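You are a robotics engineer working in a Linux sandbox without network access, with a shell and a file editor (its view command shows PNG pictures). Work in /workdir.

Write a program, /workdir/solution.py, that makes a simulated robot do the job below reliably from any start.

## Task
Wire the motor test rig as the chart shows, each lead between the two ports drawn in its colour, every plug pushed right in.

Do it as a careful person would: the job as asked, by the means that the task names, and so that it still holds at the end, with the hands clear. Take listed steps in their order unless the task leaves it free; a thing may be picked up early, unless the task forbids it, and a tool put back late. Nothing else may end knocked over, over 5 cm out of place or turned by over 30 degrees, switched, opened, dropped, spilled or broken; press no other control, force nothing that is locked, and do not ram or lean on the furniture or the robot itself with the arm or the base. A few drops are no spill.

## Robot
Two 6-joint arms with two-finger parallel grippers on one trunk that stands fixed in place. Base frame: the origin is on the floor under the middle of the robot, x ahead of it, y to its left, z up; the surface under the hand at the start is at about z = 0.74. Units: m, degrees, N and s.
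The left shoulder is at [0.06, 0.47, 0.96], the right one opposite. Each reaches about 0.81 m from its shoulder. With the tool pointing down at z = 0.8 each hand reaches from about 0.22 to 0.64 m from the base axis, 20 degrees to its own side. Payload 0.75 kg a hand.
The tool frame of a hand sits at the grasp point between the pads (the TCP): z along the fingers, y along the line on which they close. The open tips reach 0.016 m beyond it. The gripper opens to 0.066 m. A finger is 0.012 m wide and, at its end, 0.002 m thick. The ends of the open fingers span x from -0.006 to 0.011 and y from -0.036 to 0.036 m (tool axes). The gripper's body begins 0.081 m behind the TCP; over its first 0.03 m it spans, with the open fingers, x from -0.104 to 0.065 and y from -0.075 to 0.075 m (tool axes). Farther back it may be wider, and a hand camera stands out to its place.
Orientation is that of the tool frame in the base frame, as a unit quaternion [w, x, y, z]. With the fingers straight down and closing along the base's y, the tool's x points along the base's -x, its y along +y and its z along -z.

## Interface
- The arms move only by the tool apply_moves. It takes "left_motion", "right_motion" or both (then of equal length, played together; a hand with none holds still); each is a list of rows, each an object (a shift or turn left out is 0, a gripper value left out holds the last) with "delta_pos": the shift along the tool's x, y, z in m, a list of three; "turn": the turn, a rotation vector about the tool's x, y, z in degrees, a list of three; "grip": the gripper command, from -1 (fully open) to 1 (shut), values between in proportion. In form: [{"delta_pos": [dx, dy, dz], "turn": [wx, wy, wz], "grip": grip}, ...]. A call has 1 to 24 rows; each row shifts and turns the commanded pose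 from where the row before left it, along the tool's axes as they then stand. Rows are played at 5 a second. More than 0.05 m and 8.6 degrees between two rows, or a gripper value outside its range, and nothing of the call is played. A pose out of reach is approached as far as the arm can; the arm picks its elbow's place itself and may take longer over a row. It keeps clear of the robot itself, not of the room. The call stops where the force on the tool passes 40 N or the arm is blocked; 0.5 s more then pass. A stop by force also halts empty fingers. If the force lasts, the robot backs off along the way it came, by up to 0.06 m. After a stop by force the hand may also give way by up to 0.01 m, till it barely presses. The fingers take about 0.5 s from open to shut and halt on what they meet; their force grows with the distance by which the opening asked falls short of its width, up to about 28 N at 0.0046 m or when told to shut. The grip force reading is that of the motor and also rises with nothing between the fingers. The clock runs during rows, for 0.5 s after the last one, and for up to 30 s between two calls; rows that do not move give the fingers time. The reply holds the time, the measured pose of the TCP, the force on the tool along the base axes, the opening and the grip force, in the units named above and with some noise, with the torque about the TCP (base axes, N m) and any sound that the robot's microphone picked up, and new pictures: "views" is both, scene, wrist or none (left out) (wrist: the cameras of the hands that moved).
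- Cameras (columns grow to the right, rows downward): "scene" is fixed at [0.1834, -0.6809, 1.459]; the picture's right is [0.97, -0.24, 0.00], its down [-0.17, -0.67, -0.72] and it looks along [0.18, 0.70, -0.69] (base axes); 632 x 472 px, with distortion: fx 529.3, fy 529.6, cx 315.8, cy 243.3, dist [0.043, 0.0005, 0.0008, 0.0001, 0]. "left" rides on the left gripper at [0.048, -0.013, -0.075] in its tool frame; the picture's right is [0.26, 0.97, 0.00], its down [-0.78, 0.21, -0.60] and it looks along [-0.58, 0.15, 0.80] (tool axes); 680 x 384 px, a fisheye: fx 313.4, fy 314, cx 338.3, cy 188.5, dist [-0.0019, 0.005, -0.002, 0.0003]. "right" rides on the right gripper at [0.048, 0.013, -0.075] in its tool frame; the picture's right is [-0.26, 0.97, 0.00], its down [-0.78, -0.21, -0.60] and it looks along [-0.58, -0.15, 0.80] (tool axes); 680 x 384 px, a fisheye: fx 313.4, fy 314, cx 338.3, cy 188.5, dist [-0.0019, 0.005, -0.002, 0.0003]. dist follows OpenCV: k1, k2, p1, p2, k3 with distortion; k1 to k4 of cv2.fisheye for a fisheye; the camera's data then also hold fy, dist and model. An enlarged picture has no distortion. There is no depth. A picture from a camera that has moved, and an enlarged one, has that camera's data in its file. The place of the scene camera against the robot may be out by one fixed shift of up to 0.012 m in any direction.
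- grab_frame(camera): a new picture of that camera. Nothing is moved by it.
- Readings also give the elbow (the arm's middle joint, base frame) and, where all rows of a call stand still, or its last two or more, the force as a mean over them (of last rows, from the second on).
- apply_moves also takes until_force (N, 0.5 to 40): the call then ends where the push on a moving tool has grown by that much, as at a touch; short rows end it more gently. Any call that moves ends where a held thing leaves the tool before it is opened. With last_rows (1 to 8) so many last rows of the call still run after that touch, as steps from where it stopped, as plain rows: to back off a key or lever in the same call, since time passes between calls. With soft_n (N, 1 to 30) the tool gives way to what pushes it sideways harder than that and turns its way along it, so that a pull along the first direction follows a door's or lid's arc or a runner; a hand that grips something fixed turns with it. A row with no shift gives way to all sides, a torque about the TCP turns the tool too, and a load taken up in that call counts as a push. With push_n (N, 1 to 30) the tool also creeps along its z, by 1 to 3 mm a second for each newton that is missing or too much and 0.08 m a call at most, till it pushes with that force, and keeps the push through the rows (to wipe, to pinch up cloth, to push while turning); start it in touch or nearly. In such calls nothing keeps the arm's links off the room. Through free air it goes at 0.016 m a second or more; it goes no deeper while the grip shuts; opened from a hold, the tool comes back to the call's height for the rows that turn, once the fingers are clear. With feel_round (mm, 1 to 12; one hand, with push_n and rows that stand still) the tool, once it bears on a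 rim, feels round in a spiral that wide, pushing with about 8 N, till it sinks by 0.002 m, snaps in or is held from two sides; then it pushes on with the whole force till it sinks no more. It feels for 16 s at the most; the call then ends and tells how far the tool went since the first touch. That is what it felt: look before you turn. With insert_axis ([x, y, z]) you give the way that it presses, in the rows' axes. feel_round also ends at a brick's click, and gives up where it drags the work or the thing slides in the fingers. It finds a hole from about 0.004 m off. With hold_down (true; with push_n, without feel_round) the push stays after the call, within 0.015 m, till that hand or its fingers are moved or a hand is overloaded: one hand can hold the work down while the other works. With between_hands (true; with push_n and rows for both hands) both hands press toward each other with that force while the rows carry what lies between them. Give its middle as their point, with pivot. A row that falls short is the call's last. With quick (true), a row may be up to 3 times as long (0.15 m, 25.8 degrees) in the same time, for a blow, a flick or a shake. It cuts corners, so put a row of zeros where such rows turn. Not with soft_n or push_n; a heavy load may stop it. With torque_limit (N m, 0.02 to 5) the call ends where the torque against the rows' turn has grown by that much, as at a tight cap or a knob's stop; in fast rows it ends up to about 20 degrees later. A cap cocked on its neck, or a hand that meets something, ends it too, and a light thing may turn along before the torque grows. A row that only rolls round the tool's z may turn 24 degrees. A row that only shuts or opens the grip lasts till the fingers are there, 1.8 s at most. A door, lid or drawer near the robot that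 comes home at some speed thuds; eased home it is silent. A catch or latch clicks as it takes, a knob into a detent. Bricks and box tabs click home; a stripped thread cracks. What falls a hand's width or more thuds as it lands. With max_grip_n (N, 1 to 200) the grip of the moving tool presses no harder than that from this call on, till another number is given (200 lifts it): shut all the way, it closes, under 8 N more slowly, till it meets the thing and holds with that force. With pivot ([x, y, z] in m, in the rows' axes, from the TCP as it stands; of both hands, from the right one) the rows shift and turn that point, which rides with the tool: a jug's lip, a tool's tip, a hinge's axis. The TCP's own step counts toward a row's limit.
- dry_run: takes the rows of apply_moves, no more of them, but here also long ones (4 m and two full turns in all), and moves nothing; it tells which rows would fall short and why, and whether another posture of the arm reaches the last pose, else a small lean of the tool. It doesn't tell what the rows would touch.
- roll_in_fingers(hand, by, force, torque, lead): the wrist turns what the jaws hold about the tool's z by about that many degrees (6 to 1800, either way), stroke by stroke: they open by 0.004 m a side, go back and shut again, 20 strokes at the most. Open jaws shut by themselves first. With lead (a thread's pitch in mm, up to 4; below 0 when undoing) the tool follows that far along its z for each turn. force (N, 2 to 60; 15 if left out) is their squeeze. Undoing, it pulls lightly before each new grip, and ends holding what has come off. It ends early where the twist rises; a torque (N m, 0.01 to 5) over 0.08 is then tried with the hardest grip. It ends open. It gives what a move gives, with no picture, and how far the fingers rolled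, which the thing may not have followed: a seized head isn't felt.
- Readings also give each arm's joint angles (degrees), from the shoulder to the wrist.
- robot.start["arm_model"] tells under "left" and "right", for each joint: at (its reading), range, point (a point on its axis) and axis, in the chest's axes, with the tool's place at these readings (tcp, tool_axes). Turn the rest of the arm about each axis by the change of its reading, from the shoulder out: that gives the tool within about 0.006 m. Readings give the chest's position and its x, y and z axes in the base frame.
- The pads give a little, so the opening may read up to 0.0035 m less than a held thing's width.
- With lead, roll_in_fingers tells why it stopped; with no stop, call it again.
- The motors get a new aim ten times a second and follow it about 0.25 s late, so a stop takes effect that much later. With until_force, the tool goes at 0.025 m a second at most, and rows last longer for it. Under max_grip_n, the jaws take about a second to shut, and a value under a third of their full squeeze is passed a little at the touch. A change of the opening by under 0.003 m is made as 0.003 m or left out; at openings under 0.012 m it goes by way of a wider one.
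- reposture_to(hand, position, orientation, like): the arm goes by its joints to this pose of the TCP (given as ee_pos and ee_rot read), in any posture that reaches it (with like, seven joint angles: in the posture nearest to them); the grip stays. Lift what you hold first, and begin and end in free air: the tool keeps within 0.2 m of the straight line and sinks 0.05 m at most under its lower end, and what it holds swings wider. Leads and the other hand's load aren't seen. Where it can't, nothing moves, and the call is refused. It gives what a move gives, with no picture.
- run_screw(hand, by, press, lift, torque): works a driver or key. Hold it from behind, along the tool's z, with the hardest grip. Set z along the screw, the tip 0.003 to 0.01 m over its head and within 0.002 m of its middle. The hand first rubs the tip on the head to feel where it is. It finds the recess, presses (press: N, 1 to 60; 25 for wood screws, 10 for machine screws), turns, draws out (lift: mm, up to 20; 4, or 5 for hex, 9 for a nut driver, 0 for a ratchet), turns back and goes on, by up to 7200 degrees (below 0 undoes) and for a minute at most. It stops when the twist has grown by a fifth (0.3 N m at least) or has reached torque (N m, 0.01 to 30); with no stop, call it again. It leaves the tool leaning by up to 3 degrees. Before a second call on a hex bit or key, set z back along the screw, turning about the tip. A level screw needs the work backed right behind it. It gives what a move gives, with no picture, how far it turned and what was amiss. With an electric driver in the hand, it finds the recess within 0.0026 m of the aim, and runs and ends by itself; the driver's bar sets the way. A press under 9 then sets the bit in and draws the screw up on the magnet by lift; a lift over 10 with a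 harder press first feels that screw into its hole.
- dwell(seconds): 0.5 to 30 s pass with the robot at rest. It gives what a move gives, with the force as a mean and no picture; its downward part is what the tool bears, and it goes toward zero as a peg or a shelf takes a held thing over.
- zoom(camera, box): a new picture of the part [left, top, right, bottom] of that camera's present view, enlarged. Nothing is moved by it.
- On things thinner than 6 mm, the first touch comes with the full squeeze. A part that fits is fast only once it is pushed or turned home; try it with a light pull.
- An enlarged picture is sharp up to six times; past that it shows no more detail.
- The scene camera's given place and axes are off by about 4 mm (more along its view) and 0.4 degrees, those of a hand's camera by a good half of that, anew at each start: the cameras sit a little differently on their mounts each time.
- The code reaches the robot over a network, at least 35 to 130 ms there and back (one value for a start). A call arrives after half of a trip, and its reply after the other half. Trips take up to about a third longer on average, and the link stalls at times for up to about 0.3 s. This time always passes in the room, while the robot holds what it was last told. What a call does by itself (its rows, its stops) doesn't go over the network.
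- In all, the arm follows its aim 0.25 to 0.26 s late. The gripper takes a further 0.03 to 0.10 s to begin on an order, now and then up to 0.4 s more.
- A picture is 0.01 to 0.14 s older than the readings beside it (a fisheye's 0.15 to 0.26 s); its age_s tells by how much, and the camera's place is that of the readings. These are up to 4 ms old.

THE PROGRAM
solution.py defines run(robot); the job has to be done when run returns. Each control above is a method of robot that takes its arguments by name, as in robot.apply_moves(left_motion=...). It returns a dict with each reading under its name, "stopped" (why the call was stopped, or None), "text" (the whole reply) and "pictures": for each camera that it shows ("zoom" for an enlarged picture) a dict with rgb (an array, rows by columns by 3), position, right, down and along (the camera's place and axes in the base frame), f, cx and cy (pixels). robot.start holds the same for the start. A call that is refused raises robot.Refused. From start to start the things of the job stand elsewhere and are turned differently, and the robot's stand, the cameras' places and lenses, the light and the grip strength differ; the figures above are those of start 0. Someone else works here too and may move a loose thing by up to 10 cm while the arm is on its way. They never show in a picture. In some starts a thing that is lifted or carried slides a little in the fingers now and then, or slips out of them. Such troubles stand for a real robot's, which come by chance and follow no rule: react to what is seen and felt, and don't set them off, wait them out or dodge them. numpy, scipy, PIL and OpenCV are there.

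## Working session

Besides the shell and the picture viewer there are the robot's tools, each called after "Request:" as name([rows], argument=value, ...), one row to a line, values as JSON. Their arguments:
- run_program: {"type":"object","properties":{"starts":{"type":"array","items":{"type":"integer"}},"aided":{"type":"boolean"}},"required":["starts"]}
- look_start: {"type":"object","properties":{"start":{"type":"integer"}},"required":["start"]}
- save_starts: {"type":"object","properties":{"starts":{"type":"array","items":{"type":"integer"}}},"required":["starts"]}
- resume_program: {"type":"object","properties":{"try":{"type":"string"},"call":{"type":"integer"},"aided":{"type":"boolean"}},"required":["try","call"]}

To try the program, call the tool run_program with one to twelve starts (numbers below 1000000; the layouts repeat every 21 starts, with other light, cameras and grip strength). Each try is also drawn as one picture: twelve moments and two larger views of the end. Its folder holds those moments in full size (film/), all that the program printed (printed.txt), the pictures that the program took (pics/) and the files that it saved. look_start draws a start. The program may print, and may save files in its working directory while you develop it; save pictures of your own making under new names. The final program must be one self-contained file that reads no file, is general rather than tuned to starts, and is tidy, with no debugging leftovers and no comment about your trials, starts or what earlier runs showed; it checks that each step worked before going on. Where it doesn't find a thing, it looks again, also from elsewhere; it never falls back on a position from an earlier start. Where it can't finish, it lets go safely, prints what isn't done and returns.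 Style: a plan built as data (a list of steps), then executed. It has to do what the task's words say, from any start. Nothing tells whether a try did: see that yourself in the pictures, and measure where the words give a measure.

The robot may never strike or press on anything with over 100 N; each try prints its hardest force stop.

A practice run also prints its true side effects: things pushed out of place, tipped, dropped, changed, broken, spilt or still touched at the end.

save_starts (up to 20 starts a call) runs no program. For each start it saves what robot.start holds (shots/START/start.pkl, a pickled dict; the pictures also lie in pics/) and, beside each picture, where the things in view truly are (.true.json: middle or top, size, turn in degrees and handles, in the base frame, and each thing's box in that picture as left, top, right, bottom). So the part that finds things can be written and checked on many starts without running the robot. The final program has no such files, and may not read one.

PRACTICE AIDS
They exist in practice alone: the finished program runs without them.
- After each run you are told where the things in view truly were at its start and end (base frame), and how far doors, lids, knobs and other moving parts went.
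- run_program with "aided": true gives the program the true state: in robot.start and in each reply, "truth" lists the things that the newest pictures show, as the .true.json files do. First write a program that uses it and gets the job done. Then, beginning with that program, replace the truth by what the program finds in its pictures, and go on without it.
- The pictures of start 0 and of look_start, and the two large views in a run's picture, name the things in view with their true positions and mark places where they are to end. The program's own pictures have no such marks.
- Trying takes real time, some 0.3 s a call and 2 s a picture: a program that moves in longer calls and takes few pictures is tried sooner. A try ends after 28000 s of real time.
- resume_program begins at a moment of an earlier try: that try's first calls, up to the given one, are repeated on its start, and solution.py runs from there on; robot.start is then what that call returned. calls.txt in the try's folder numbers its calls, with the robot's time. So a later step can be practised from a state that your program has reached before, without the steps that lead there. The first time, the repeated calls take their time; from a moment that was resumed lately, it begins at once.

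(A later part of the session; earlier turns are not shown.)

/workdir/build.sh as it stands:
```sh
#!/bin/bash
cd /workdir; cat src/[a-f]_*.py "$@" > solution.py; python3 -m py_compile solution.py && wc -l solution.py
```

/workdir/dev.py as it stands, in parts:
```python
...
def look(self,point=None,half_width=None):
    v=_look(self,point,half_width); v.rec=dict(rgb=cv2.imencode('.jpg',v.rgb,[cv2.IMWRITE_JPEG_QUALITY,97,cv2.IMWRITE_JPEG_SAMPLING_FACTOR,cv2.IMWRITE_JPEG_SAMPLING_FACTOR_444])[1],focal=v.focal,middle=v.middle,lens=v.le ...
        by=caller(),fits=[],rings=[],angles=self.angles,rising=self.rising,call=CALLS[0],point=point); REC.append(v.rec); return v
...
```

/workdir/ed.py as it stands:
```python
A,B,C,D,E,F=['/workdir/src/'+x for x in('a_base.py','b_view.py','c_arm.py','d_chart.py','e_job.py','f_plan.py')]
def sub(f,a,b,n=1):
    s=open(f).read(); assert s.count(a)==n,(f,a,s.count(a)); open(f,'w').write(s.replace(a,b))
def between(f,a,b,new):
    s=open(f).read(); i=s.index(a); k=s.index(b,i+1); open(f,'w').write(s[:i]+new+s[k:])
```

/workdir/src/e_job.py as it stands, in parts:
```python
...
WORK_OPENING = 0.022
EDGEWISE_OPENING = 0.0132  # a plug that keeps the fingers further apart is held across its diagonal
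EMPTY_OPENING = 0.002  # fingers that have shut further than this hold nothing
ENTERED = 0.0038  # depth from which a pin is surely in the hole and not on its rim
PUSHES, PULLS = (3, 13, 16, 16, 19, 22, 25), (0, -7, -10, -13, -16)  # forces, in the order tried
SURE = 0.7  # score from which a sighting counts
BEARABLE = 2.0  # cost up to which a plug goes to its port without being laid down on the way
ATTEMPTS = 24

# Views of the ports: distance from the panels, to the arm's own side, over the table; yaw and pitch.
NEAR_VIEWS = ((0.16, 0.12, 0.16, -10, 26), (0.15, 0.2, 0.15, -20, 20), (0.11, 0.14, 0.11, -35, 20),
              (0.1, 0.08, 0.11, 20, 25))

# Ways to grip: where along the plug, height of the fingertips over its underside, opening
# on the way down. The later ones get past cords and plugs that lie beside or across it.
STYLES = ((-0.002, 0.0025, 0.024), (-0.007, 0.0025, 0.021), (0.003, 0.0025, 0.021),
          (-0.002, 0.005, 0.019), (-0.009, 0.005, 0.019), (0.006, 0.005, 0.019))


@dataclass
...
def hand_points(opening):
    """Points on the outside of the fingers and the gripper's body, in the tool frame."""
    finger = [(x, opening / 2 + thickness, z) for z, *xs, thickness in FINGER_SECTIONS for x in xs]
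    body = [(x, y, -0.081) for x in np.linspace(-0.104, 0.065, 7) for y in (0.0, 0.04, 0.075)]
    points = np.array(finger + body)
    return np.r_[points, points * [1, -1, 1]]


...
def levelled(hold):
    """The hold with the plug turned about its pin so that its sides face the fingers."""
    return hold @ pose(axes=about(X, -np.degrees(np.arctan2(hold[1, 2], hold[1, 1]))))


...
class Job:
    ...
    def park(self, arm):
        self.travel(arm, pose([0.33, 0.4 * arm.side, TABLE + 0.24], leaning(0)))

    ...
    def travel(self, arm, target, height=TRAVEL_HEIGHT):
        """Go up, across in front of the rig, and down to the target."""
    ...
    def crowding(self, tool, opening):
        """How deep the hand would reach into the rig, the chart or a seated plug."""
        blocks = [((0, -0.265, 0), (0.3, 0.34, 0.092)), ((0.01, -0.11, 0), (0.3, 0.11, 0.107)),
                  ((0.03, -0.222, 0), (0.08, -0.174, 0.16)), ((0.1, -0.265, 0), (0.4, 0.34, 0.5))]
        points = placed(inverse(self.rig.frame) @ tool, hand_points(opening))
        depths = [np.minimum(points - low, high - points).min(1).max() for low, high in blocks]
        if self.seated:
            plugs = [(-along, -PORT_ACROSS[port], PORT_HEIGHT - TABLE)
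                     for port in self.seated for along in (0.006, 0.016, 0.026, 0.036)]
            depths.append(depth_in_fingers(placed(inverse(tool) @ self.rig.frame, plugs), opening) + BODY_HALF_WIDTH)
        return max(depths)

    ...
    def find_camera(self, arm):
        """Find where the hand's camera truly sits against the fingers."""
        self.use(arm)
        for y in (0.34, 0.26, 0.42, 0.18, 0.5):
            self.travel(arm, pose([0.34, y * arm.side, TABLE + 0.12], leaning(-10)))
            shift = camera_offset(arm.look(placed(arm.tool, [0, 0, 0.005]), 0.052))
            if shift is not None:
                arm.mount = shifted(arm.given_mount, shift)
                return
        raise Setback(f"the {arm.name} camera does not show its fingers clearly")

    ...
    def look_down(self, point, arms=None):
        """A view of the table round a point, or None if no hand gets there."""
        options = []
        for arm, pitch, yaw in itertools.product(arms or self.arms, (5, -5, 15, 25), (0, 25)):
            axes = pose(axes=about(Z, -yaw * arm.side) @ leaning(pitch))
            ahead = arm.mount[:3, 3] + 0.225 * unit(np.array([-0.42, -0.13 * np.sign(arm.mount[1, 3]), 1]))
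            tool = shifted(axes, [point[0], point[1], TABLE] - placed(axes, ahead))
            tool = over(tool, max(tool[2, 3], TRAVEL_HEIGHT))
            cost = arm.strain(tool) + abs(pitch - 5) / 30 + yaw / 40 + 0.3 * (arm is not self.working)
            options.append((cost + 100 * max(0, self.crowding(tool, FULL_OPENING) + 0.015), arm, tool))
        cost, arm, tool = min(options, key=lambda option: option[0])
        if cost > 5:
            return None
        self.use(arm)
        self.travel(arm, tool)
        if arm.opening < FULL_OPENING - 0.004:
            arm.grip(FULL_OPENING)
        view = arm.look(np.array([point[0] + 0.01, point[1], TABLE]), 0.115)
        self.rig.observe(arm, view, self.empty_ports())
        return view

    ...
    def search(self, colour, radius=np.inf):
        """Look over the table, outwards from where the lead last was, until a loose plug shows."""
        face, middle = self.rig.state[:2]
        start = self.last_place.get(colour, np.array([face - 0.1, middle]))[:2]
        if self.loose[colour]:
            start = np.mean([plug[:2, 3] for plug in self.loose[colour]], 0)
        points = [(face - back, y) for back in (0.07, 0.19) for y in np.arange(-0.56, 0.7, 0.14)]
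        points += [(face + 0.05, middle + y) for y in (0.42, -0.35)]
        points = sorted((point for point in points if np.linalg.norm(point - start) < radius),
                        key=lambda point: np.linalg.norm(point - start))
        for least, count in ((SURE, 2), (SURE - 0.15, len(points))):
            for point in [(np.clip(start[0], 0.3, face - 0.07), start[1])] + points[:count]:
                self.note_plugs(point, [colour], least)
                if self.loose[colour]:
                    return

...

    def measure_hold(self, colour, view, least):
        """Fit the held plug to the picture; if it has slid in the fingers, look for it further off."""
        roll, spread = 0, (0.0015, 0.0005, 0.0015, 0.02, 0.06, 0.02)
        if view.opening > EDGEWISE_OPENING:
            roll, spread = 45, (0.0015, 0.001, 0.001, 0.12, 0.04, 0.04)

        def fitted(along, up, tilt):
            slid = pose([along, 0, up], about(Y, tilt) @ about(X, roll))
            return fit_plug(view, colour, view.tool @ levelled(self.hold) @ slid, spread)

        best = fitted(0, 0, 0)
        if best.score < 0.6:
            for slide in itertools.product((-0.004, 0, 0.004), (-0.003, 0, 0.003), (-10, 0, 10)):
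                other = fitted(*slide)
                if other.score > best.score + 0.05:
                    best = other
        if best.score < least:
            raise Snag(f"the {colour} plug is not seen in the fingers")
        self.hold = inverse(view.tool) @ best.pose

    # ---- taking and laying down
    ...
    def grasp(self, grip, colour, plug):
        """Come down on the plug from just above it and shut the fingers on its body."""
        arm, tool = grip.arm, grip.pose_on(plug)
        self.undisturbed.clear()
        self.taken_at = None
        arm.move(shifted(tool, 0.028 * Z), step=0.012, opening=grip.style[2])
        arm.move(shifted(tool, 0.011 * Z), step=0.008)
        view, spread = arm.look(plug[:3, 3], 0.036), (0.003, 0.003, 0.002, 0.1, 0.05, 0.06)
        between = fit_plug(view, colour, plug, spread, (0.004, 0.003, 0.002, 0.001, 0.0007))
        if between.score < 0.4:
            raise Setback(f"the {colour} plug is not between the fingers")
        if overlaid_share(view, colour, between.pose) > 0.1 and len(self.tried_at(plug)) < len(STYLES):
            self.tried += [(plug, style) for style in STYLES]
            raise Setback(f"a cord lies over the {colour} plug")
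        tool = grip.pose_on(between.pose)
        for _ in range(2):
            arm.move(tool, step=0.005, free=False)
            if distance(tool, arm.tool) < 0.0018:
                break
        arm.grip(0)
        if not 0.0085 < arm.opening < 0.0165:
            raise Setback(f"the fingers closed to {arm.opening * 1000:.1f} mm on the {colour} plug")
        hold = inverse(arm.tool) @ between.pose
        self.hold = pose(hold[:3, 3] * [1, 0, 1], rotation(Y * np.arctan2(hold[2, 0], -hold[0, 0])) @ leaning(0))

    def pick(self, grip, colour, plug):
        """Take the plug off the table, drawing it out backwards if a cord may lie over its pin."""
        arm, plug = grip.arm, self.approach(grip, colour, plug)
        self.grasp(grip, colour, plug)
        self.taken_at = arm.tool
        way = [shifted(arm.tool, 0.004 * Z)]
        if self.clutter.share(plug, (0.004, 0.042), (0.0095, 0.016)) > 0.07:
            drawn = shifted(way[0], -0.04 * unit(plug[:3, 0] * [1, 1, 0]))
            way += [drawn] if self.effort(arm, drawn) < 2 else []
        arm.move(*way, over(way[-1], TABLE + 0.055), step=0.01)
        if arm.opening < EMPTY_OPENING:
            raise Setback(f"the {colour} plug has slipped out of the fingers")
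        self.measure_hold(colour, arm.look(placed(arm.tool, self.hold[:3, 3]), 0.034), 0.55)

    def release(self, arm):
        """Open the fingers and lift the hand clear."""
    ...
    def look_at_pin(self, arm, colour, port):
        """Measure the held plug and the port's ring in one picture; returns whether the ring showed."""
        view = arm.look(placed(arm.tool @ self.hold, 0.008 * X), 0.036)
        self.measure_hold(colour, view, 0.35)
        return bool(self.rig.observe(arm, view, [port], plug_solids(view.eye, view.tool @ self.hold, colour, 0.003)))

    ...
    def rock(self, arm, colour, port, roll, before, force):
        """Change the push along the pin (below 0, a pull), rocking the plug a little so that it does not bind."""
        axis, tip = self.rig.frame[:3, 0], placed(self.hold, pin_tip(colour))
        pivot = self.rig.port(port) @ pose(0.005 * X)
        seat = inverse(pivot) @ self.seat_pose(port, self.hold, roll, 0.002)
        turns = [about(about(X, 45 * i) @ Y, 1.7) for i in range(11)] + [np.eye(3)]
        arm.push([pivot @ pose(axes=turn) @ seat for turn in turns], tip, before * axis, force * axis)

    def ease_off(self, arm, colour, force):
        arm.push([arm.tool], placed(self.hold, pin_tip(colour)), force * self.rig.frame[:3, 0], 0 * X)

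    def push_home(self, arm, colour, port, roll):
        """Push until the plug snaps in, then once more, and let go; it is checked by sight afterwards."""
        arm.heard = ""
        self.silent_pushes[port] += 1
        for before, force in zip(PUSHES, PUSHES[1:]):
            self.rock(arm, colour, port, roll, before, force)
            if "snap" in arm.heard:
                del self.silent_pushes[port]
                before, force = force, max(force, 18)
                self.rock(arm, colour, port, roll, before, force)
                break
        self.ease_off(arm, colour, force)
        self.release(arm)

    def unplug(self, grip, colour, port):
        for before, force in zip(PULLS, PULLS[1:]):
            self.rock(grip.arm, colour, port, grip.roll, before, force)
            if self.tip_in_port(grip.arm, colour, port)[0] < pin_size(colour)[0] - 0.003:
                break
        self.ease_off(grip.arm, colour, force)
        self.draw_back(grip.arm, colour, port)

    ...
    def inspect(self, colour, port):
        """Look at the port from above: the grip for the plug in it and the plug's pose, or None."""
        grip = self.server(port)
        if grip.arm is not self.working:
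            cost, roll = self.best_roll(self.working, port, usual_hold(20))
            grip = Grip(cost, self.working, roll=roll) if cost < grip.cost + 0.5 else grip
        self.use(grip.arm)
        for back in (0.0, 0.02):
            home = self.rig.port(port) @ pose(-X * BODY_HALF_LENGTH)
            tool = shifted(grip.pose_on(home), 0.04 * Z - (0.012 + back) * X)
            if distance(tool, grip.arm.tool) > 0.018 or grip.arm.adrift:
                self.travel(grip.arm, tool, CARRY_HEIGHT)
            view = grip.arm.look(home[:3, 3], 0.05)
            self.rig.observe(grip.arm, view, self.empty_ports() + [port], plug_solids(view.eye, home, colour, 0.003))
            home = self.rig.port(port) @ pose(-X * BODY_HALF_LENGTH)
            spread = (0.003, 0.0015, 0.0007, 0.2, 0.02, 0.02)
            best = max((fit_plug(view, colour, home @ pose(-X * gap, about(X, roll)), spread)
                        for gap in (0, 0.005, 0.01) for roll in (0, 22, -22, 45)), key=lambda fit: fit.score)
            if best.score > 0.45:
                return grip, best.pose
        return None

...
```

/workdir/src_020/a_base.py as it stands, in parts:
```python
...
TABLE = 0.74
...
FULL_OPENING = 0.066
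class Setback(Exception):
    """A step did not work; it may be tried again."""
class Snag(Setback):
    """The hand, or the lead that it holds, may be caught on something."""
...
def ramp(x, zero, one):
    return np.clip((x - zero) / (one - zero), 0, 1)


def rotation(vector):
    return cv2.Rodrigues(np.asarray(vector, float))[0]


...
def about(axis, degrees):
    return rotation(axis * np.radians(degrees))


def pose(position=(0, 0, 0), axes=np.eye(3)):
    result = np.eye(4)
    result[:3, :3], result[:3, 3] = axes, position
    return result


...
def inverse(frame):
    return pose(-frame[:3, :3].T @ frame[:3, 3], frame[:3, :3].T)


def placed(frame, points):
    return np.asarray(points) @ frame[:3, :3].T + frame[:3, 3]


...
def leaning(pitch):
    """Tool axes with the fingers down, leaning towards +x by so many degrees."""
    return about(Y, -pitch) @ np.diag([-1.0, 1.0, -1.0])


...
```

View /workdir/v/a.png

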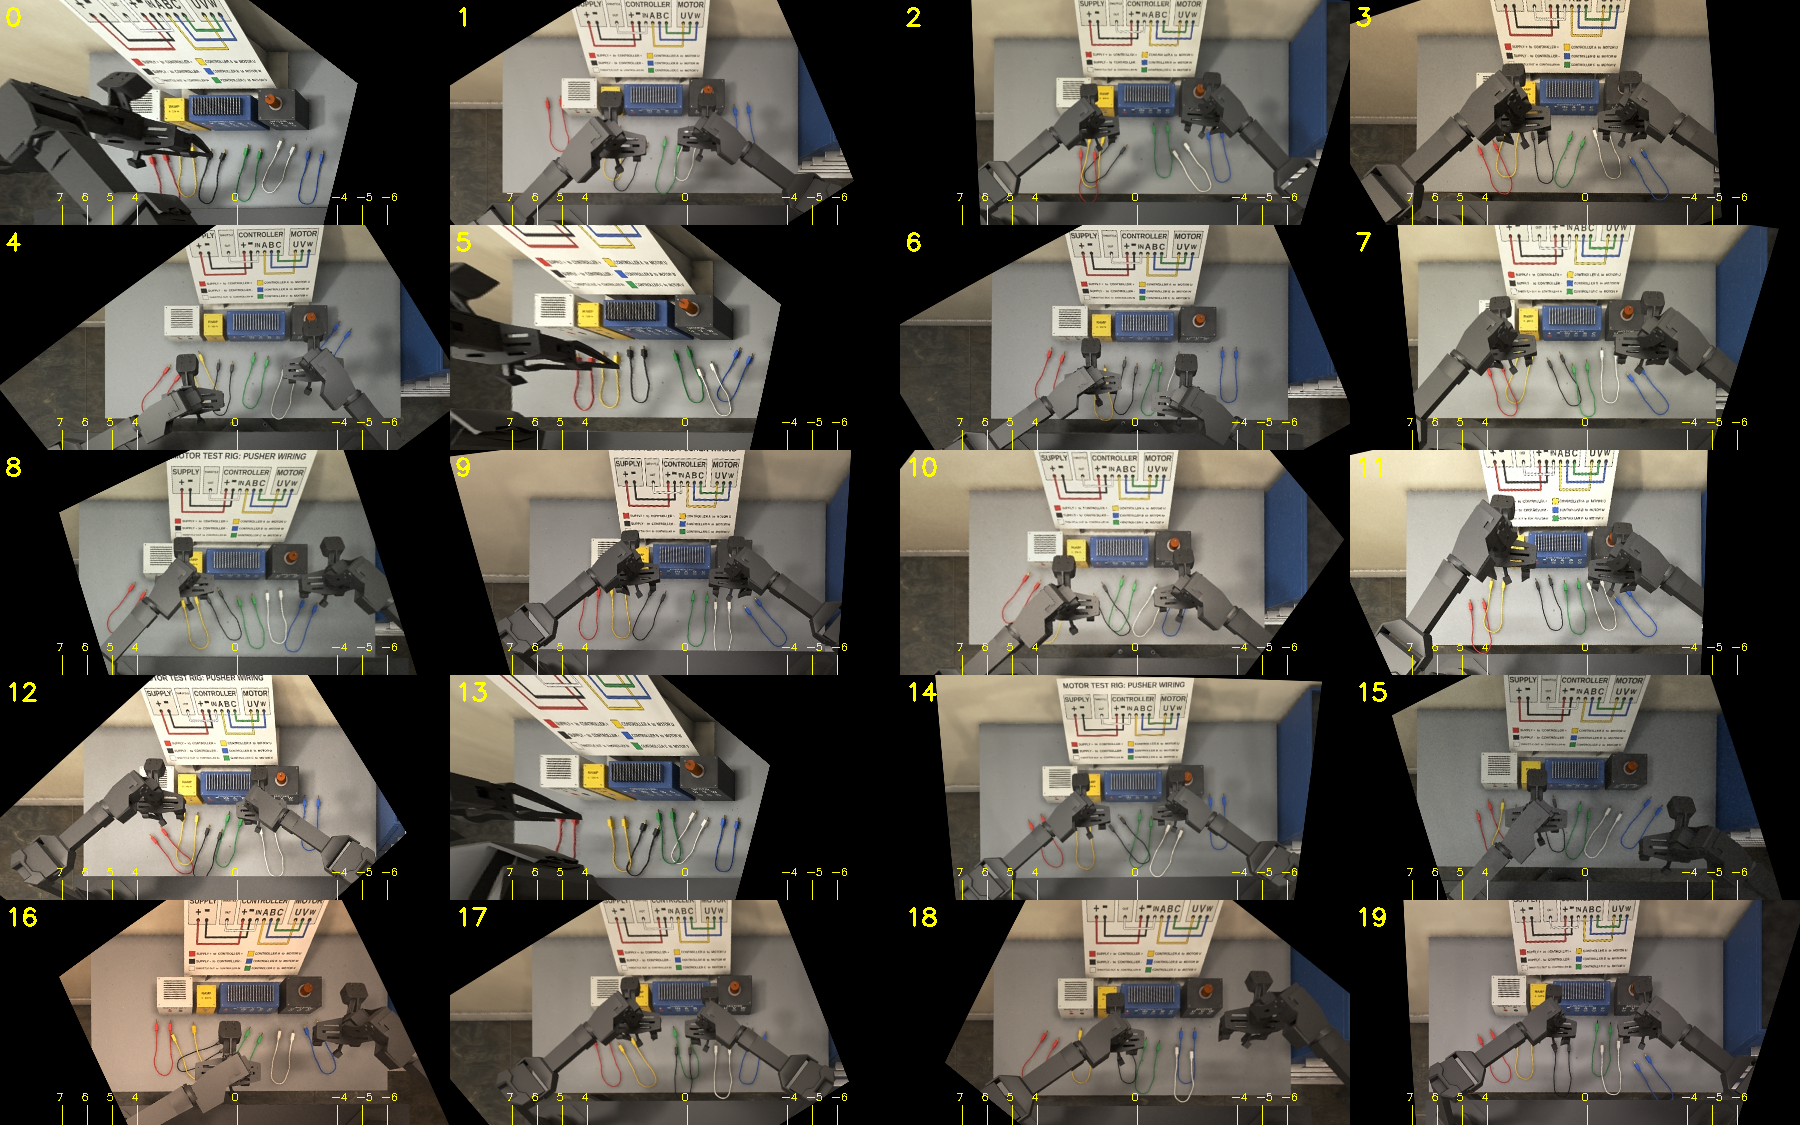

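```bash
cd /workdir && cat > e2.py <<'EOF'
from ed import *
sub(E,"about(X, -np.degrees(np.arctan2(hold[1, 2], hold[1, 1])))","about(X, np.degrees(np.arctan2(hold[1, 2], hold[1, 1])))")
sub(E,'''EDGEWISE_OPENING = 0.0132  # a plug that keeps the fingers further apart is held across its diagonal
''','''FLAT_OPENINGS = (0.0085, 0.012)  # of fingers shut on a plug's sides
EDGEWISE_OPENINGS = (0.014, 0.0165)  # and across its diagonal
''')
sub(E,'''ATTEMPTS = 24
''','''ATTEMPTS = 24

# What the hands keep clear of, as boxes in the rig's frame: the rig's cases, the motor,
# the chart, and whatever stands to the right of the table.
OBSTACLES = (((0, -0.265, 0), (0.3, 0.34, 0.092)), ((0.01, -0.11, 0), (0.3, 0.11, 0.107)),
             ((0.03, -0.222, 0), (0.08, -0.174, 0.16)), ((0.1, -0.265, 0), (0.4, 0.34, 0.5)),
             ((-1, -2, -1), (1, -0.59, 1)))
''')
sub(E,'''          (-0.002, 0.005, 0.019), (-0.009, 0.005, 0.019), (0.006, 0.005, 0.019))
''','''          (-0.002, 0.005, 0.019), (-0.009, 0.005, 0.019), (0.006, 0.005, 0.019))
DEEP_STYLE = (-0.002, 0.0005, 0.024)  # for a plug in a port, with no table under it
''')
between(E,'''        """How deep the hand would reach into the rig''','''        if self.seated:
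            plugs''','''        """How deep the hand would reach into an obstacle or a seated plug."""
        points = placed(inverse(self.rig.frame) @ tool, hand_points(opening))
        depths = [np.minimum(points - low, high - points).min(1).max() for low, high in OBSTACLES]
''')
sub(E,"""        self.travel(arm, pose([0.33, 0.4 * arm.side, TABLE + 0.24], leaning(0)))""",
"""        self.travel(arm, pose([0.33, max(0.4 * arm.side, self.rig.state[1] - 0.49), TABLE + 0.24], leaning(0)))""")
sub(E,"for y in (0.34, 0.26, 0.42, 0.18, 0.5):","for y in (0.34, 0.26, 0.18, 0.3, 0.22, 0.12):")
sub(E,"""            options.append((cost + 100 * max(0, self.crowding(tool, FULL_OPENING) + 0.015), arm, tool))""",
"""            options.append((cost + 6 * ramp(self.crowding(tool, FULL_OPENING), -0.02, -0.002), arm, tool))""")
sub(E,"points = [(face - back, y) for back in (0.07, 0.19) for y in np.arange(-0.56, 0.7, 0.14)]","points = [(face - back, middle + y) for back in (0.07, 0.19) for y in np.arange(-0.48, 0.55, 0.125)]")
sub(E,"""        if view.opening > EDGEWISE_OPENING:""","""        if view.opening > EDGEWISE_OPENINGS[0]:""")
between(E,'''        if not 0.0085 < arm.opening < 0.0165:''','''    def pick(''','''        if not any(low < arm.opening < high for low, high in (FLAT_OPENINGS, EDGEWISE_OPENINGS)):
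            raise Setback(f"the fingers closed to {arm.opening * 1000:.1f} mm on the {colour} plug")
        hold = inverse(arm.tool) @ between.pose
        self.hold = pose(hold[:3, 3] * [1, 0, 1], rotation(Y * np.arctan2(hold[2, 0], -hold[0, 0])) @ leaning(0))
        if arm.opening > EDGEWISE_OPENINGS[0] and self.measure_hold(colour, self.look_at_hold(arm)) < 0.65:
            self.hold = None
            raise Setback(f"a cord may be pinched with the {colour} plug")

''')
sub(E,'''    def measure_hold(self, colour, view, least):
        """Fit the held plug to the picture; if it has slid in the fingers, look for it further off."""
''','''    def look_at_hold(self, arm):
        return arm.look(placed(arm.tool @ self.hold, 0.005 * X), 0.036)

    def measure_hold(self, colour, view):
        """Fit the held plug to the picture, further off if it has slid in the fingers; returns the score."""
''')
sub(E,'''        if best.score < least:
            raise Snag(f"the {colour} plug is not seen in the fingers")
        self.hold = inverse(view.tool) @ best.pose
''','''        if best.score > GLIMPSED:
            self.hold = inverse(view.tool) @ best.pose
        return best.score
''')
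sub(E,'''SURE = 0.7  # score from which a sighting counts
''','''SURE, LIKELY, GLIMPSED = 0.7, 0.55, 0.35  # scores of a sighting
''')
sub(E,"SURE - 0.15","LIKELY",2)
sub(E,'''        self.measure_hold(colour, arm.look(placed(arm.tool, self.hold[:3, 3]), 0.034), 0.55)
''','''        if self.measure_hold(colour, self.look_at_hold(arm)) < LIKELY:
            raise Snag(f"the {colour} plug is not seen clearly in the fingers")
''')
sub(E,'''        self.measure_hold(colour, view, 0.35)
''','''        if self.measure_hold(colour, view) <= GLIMPSED:
            raise Snag(f"the {colour} plug is not seen in the fingers")
''')
between(E,'''        arm.heard = ""
        self.silent''','''    def unplug(''','''        arm.heard = ""
        for before, force in zip(PUSHES, PUSHES[1:]):
            self.rock(arm, colour, port, roll, before, force)
            if "snap" in arm.heard:
                before, force = force, max(force, 18)
                self.rock(arm, colour, port, roll, before, force)
                break
        self.ease_off(arm, colour, force)
        self.silent_pushes[port] = 0 if "snap" in arm.heard else silent
        self.release(arm)

''')
sub(E,'''        arm.heard = ""
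        for before''','''        arm.heard = ""
        self.silent_pushes[port] += 1
        for before''')
sub(E,'''        self.silent_pushes[port] = 0 if "snap" in arm.heard else silent
''','''        if "snap" in arm.heard:
            del self.silent_pushes[port]
''')
sub(E,'''                return grip, best.pose
''','''                return replace(grip, style=DEEP_STYLE), best.pose
''')
EOF
python3 e2.py && sed -i 's/log(. style.,STYLES.index(g.style)) if g.style!=STYLES\[0\] else 0/log(" style",STYLES.index(g.style)) if g.style in STYLES[1:] else 0/' dev.py && grep -n "style" dev.py && ./build.sh dev.py && cat summ.py
```

```text
57:wrap(Job,'grasp',before=lambda j,g,c,p:log(" style",STYLES.index(g.style)) if g.style in STYLES[1:] else 0)
1891 solution.py
import sys,re,glob
SHORT=[('has moved','mv'),('not where it was seen','gone'),('not between','nbtw'),('closed to (\\S+)','cl\\1'),('not seen in the fingers','nsif'),('sits badly','bad'),('does not go in','NOIN'),('not go right in','NOHOME'),('limit at (\\d+)','F\\1'),('left the tool','SLIP'),('lies over','OVER'),('slipped out','SLIP0'),('cannot reach','reach'),('out of reach','oor'),('no loose','NOLOOSE'),('cannot be gripped','NOGRIP'),('no place','NOPLACE'),('not wired','FAILED'),('be lined','NOLINE'),('blocked','BLOCK')]
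for f in sorted(glob.glob(f'runs/{sys.argv[1]}*/log.txt')):
    seated=end='?';out=[];cur=None;segs=[]
    for l in open(f):
        m=re.match(r'\[p(-?\d+) c(\d+)\] (.*)',l)
        if not m: segs.append(['',l.strip()]); continue
        p,c,t=m.groups()
        if t.startswith('seated'): seated=t
        if t.startswith('=== wire'): cur=[t.split()[2][:3]+':']; segs.append(cur); continue
        if t.startswith('end'): end=f'{t} s, {p} pics, {c} calls'
        if cur is None:
            if t.startswith('!!') or 'Trace' in t: segs.append(['',t])
            continue
        if t.startswith('!!'):
            for a,b in SHORT:
                k=re.search(a,t)
                if k: cur.append(k.expand(b)+('' if b=='mv' else '@'+p)); break
            else: cur.append(t+'@'+p)
        elif t in('pass_across','move_over','start_afresh','silent'): cur.append({'p':'P','m':'M'}.get(t[0],t[-6:].upper())+'@'+p)
        elif t.startswith(' hold') and float(t.split()[-2])>.0125: cur.append('EDGE%s@%s'%(t.split()[-1],p))
        elif t.startswith(' style'): cur.append('s'+t[-1])
        elif t.startswith('heard'): cur.append(t[6:]+'@'+p)
        elif t.startswith(' inspect'):
            v=re.findall(r'-?\d+\.\d*',t)
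            if 'None' in t: cur.append('iNone@'+p)
            elif float(v[0])<-2: cur.append('iOUT%s@%s'%(v[0],p))
        elif t.startswith('  push') and 'snap' in t: cur.append('*'+t.split()[1])
    print(f.split('/')[1],end,seated)
    def comp(s):
        o=[]
        for w in s:
            if o and o[-1][0].split('@')[0]==w.split('@')[0]: o[-1][1]+=1
            else: o.append([w,1])
        return ' '.join(w+(f'x{n}' if n>1 else '') for w,n in o)
    print('   '+' | '.join(comp(s)[:int(sys.argv[2]) if len(sys.argv)>2 else 200] for s in segs if len(s)>1))
```

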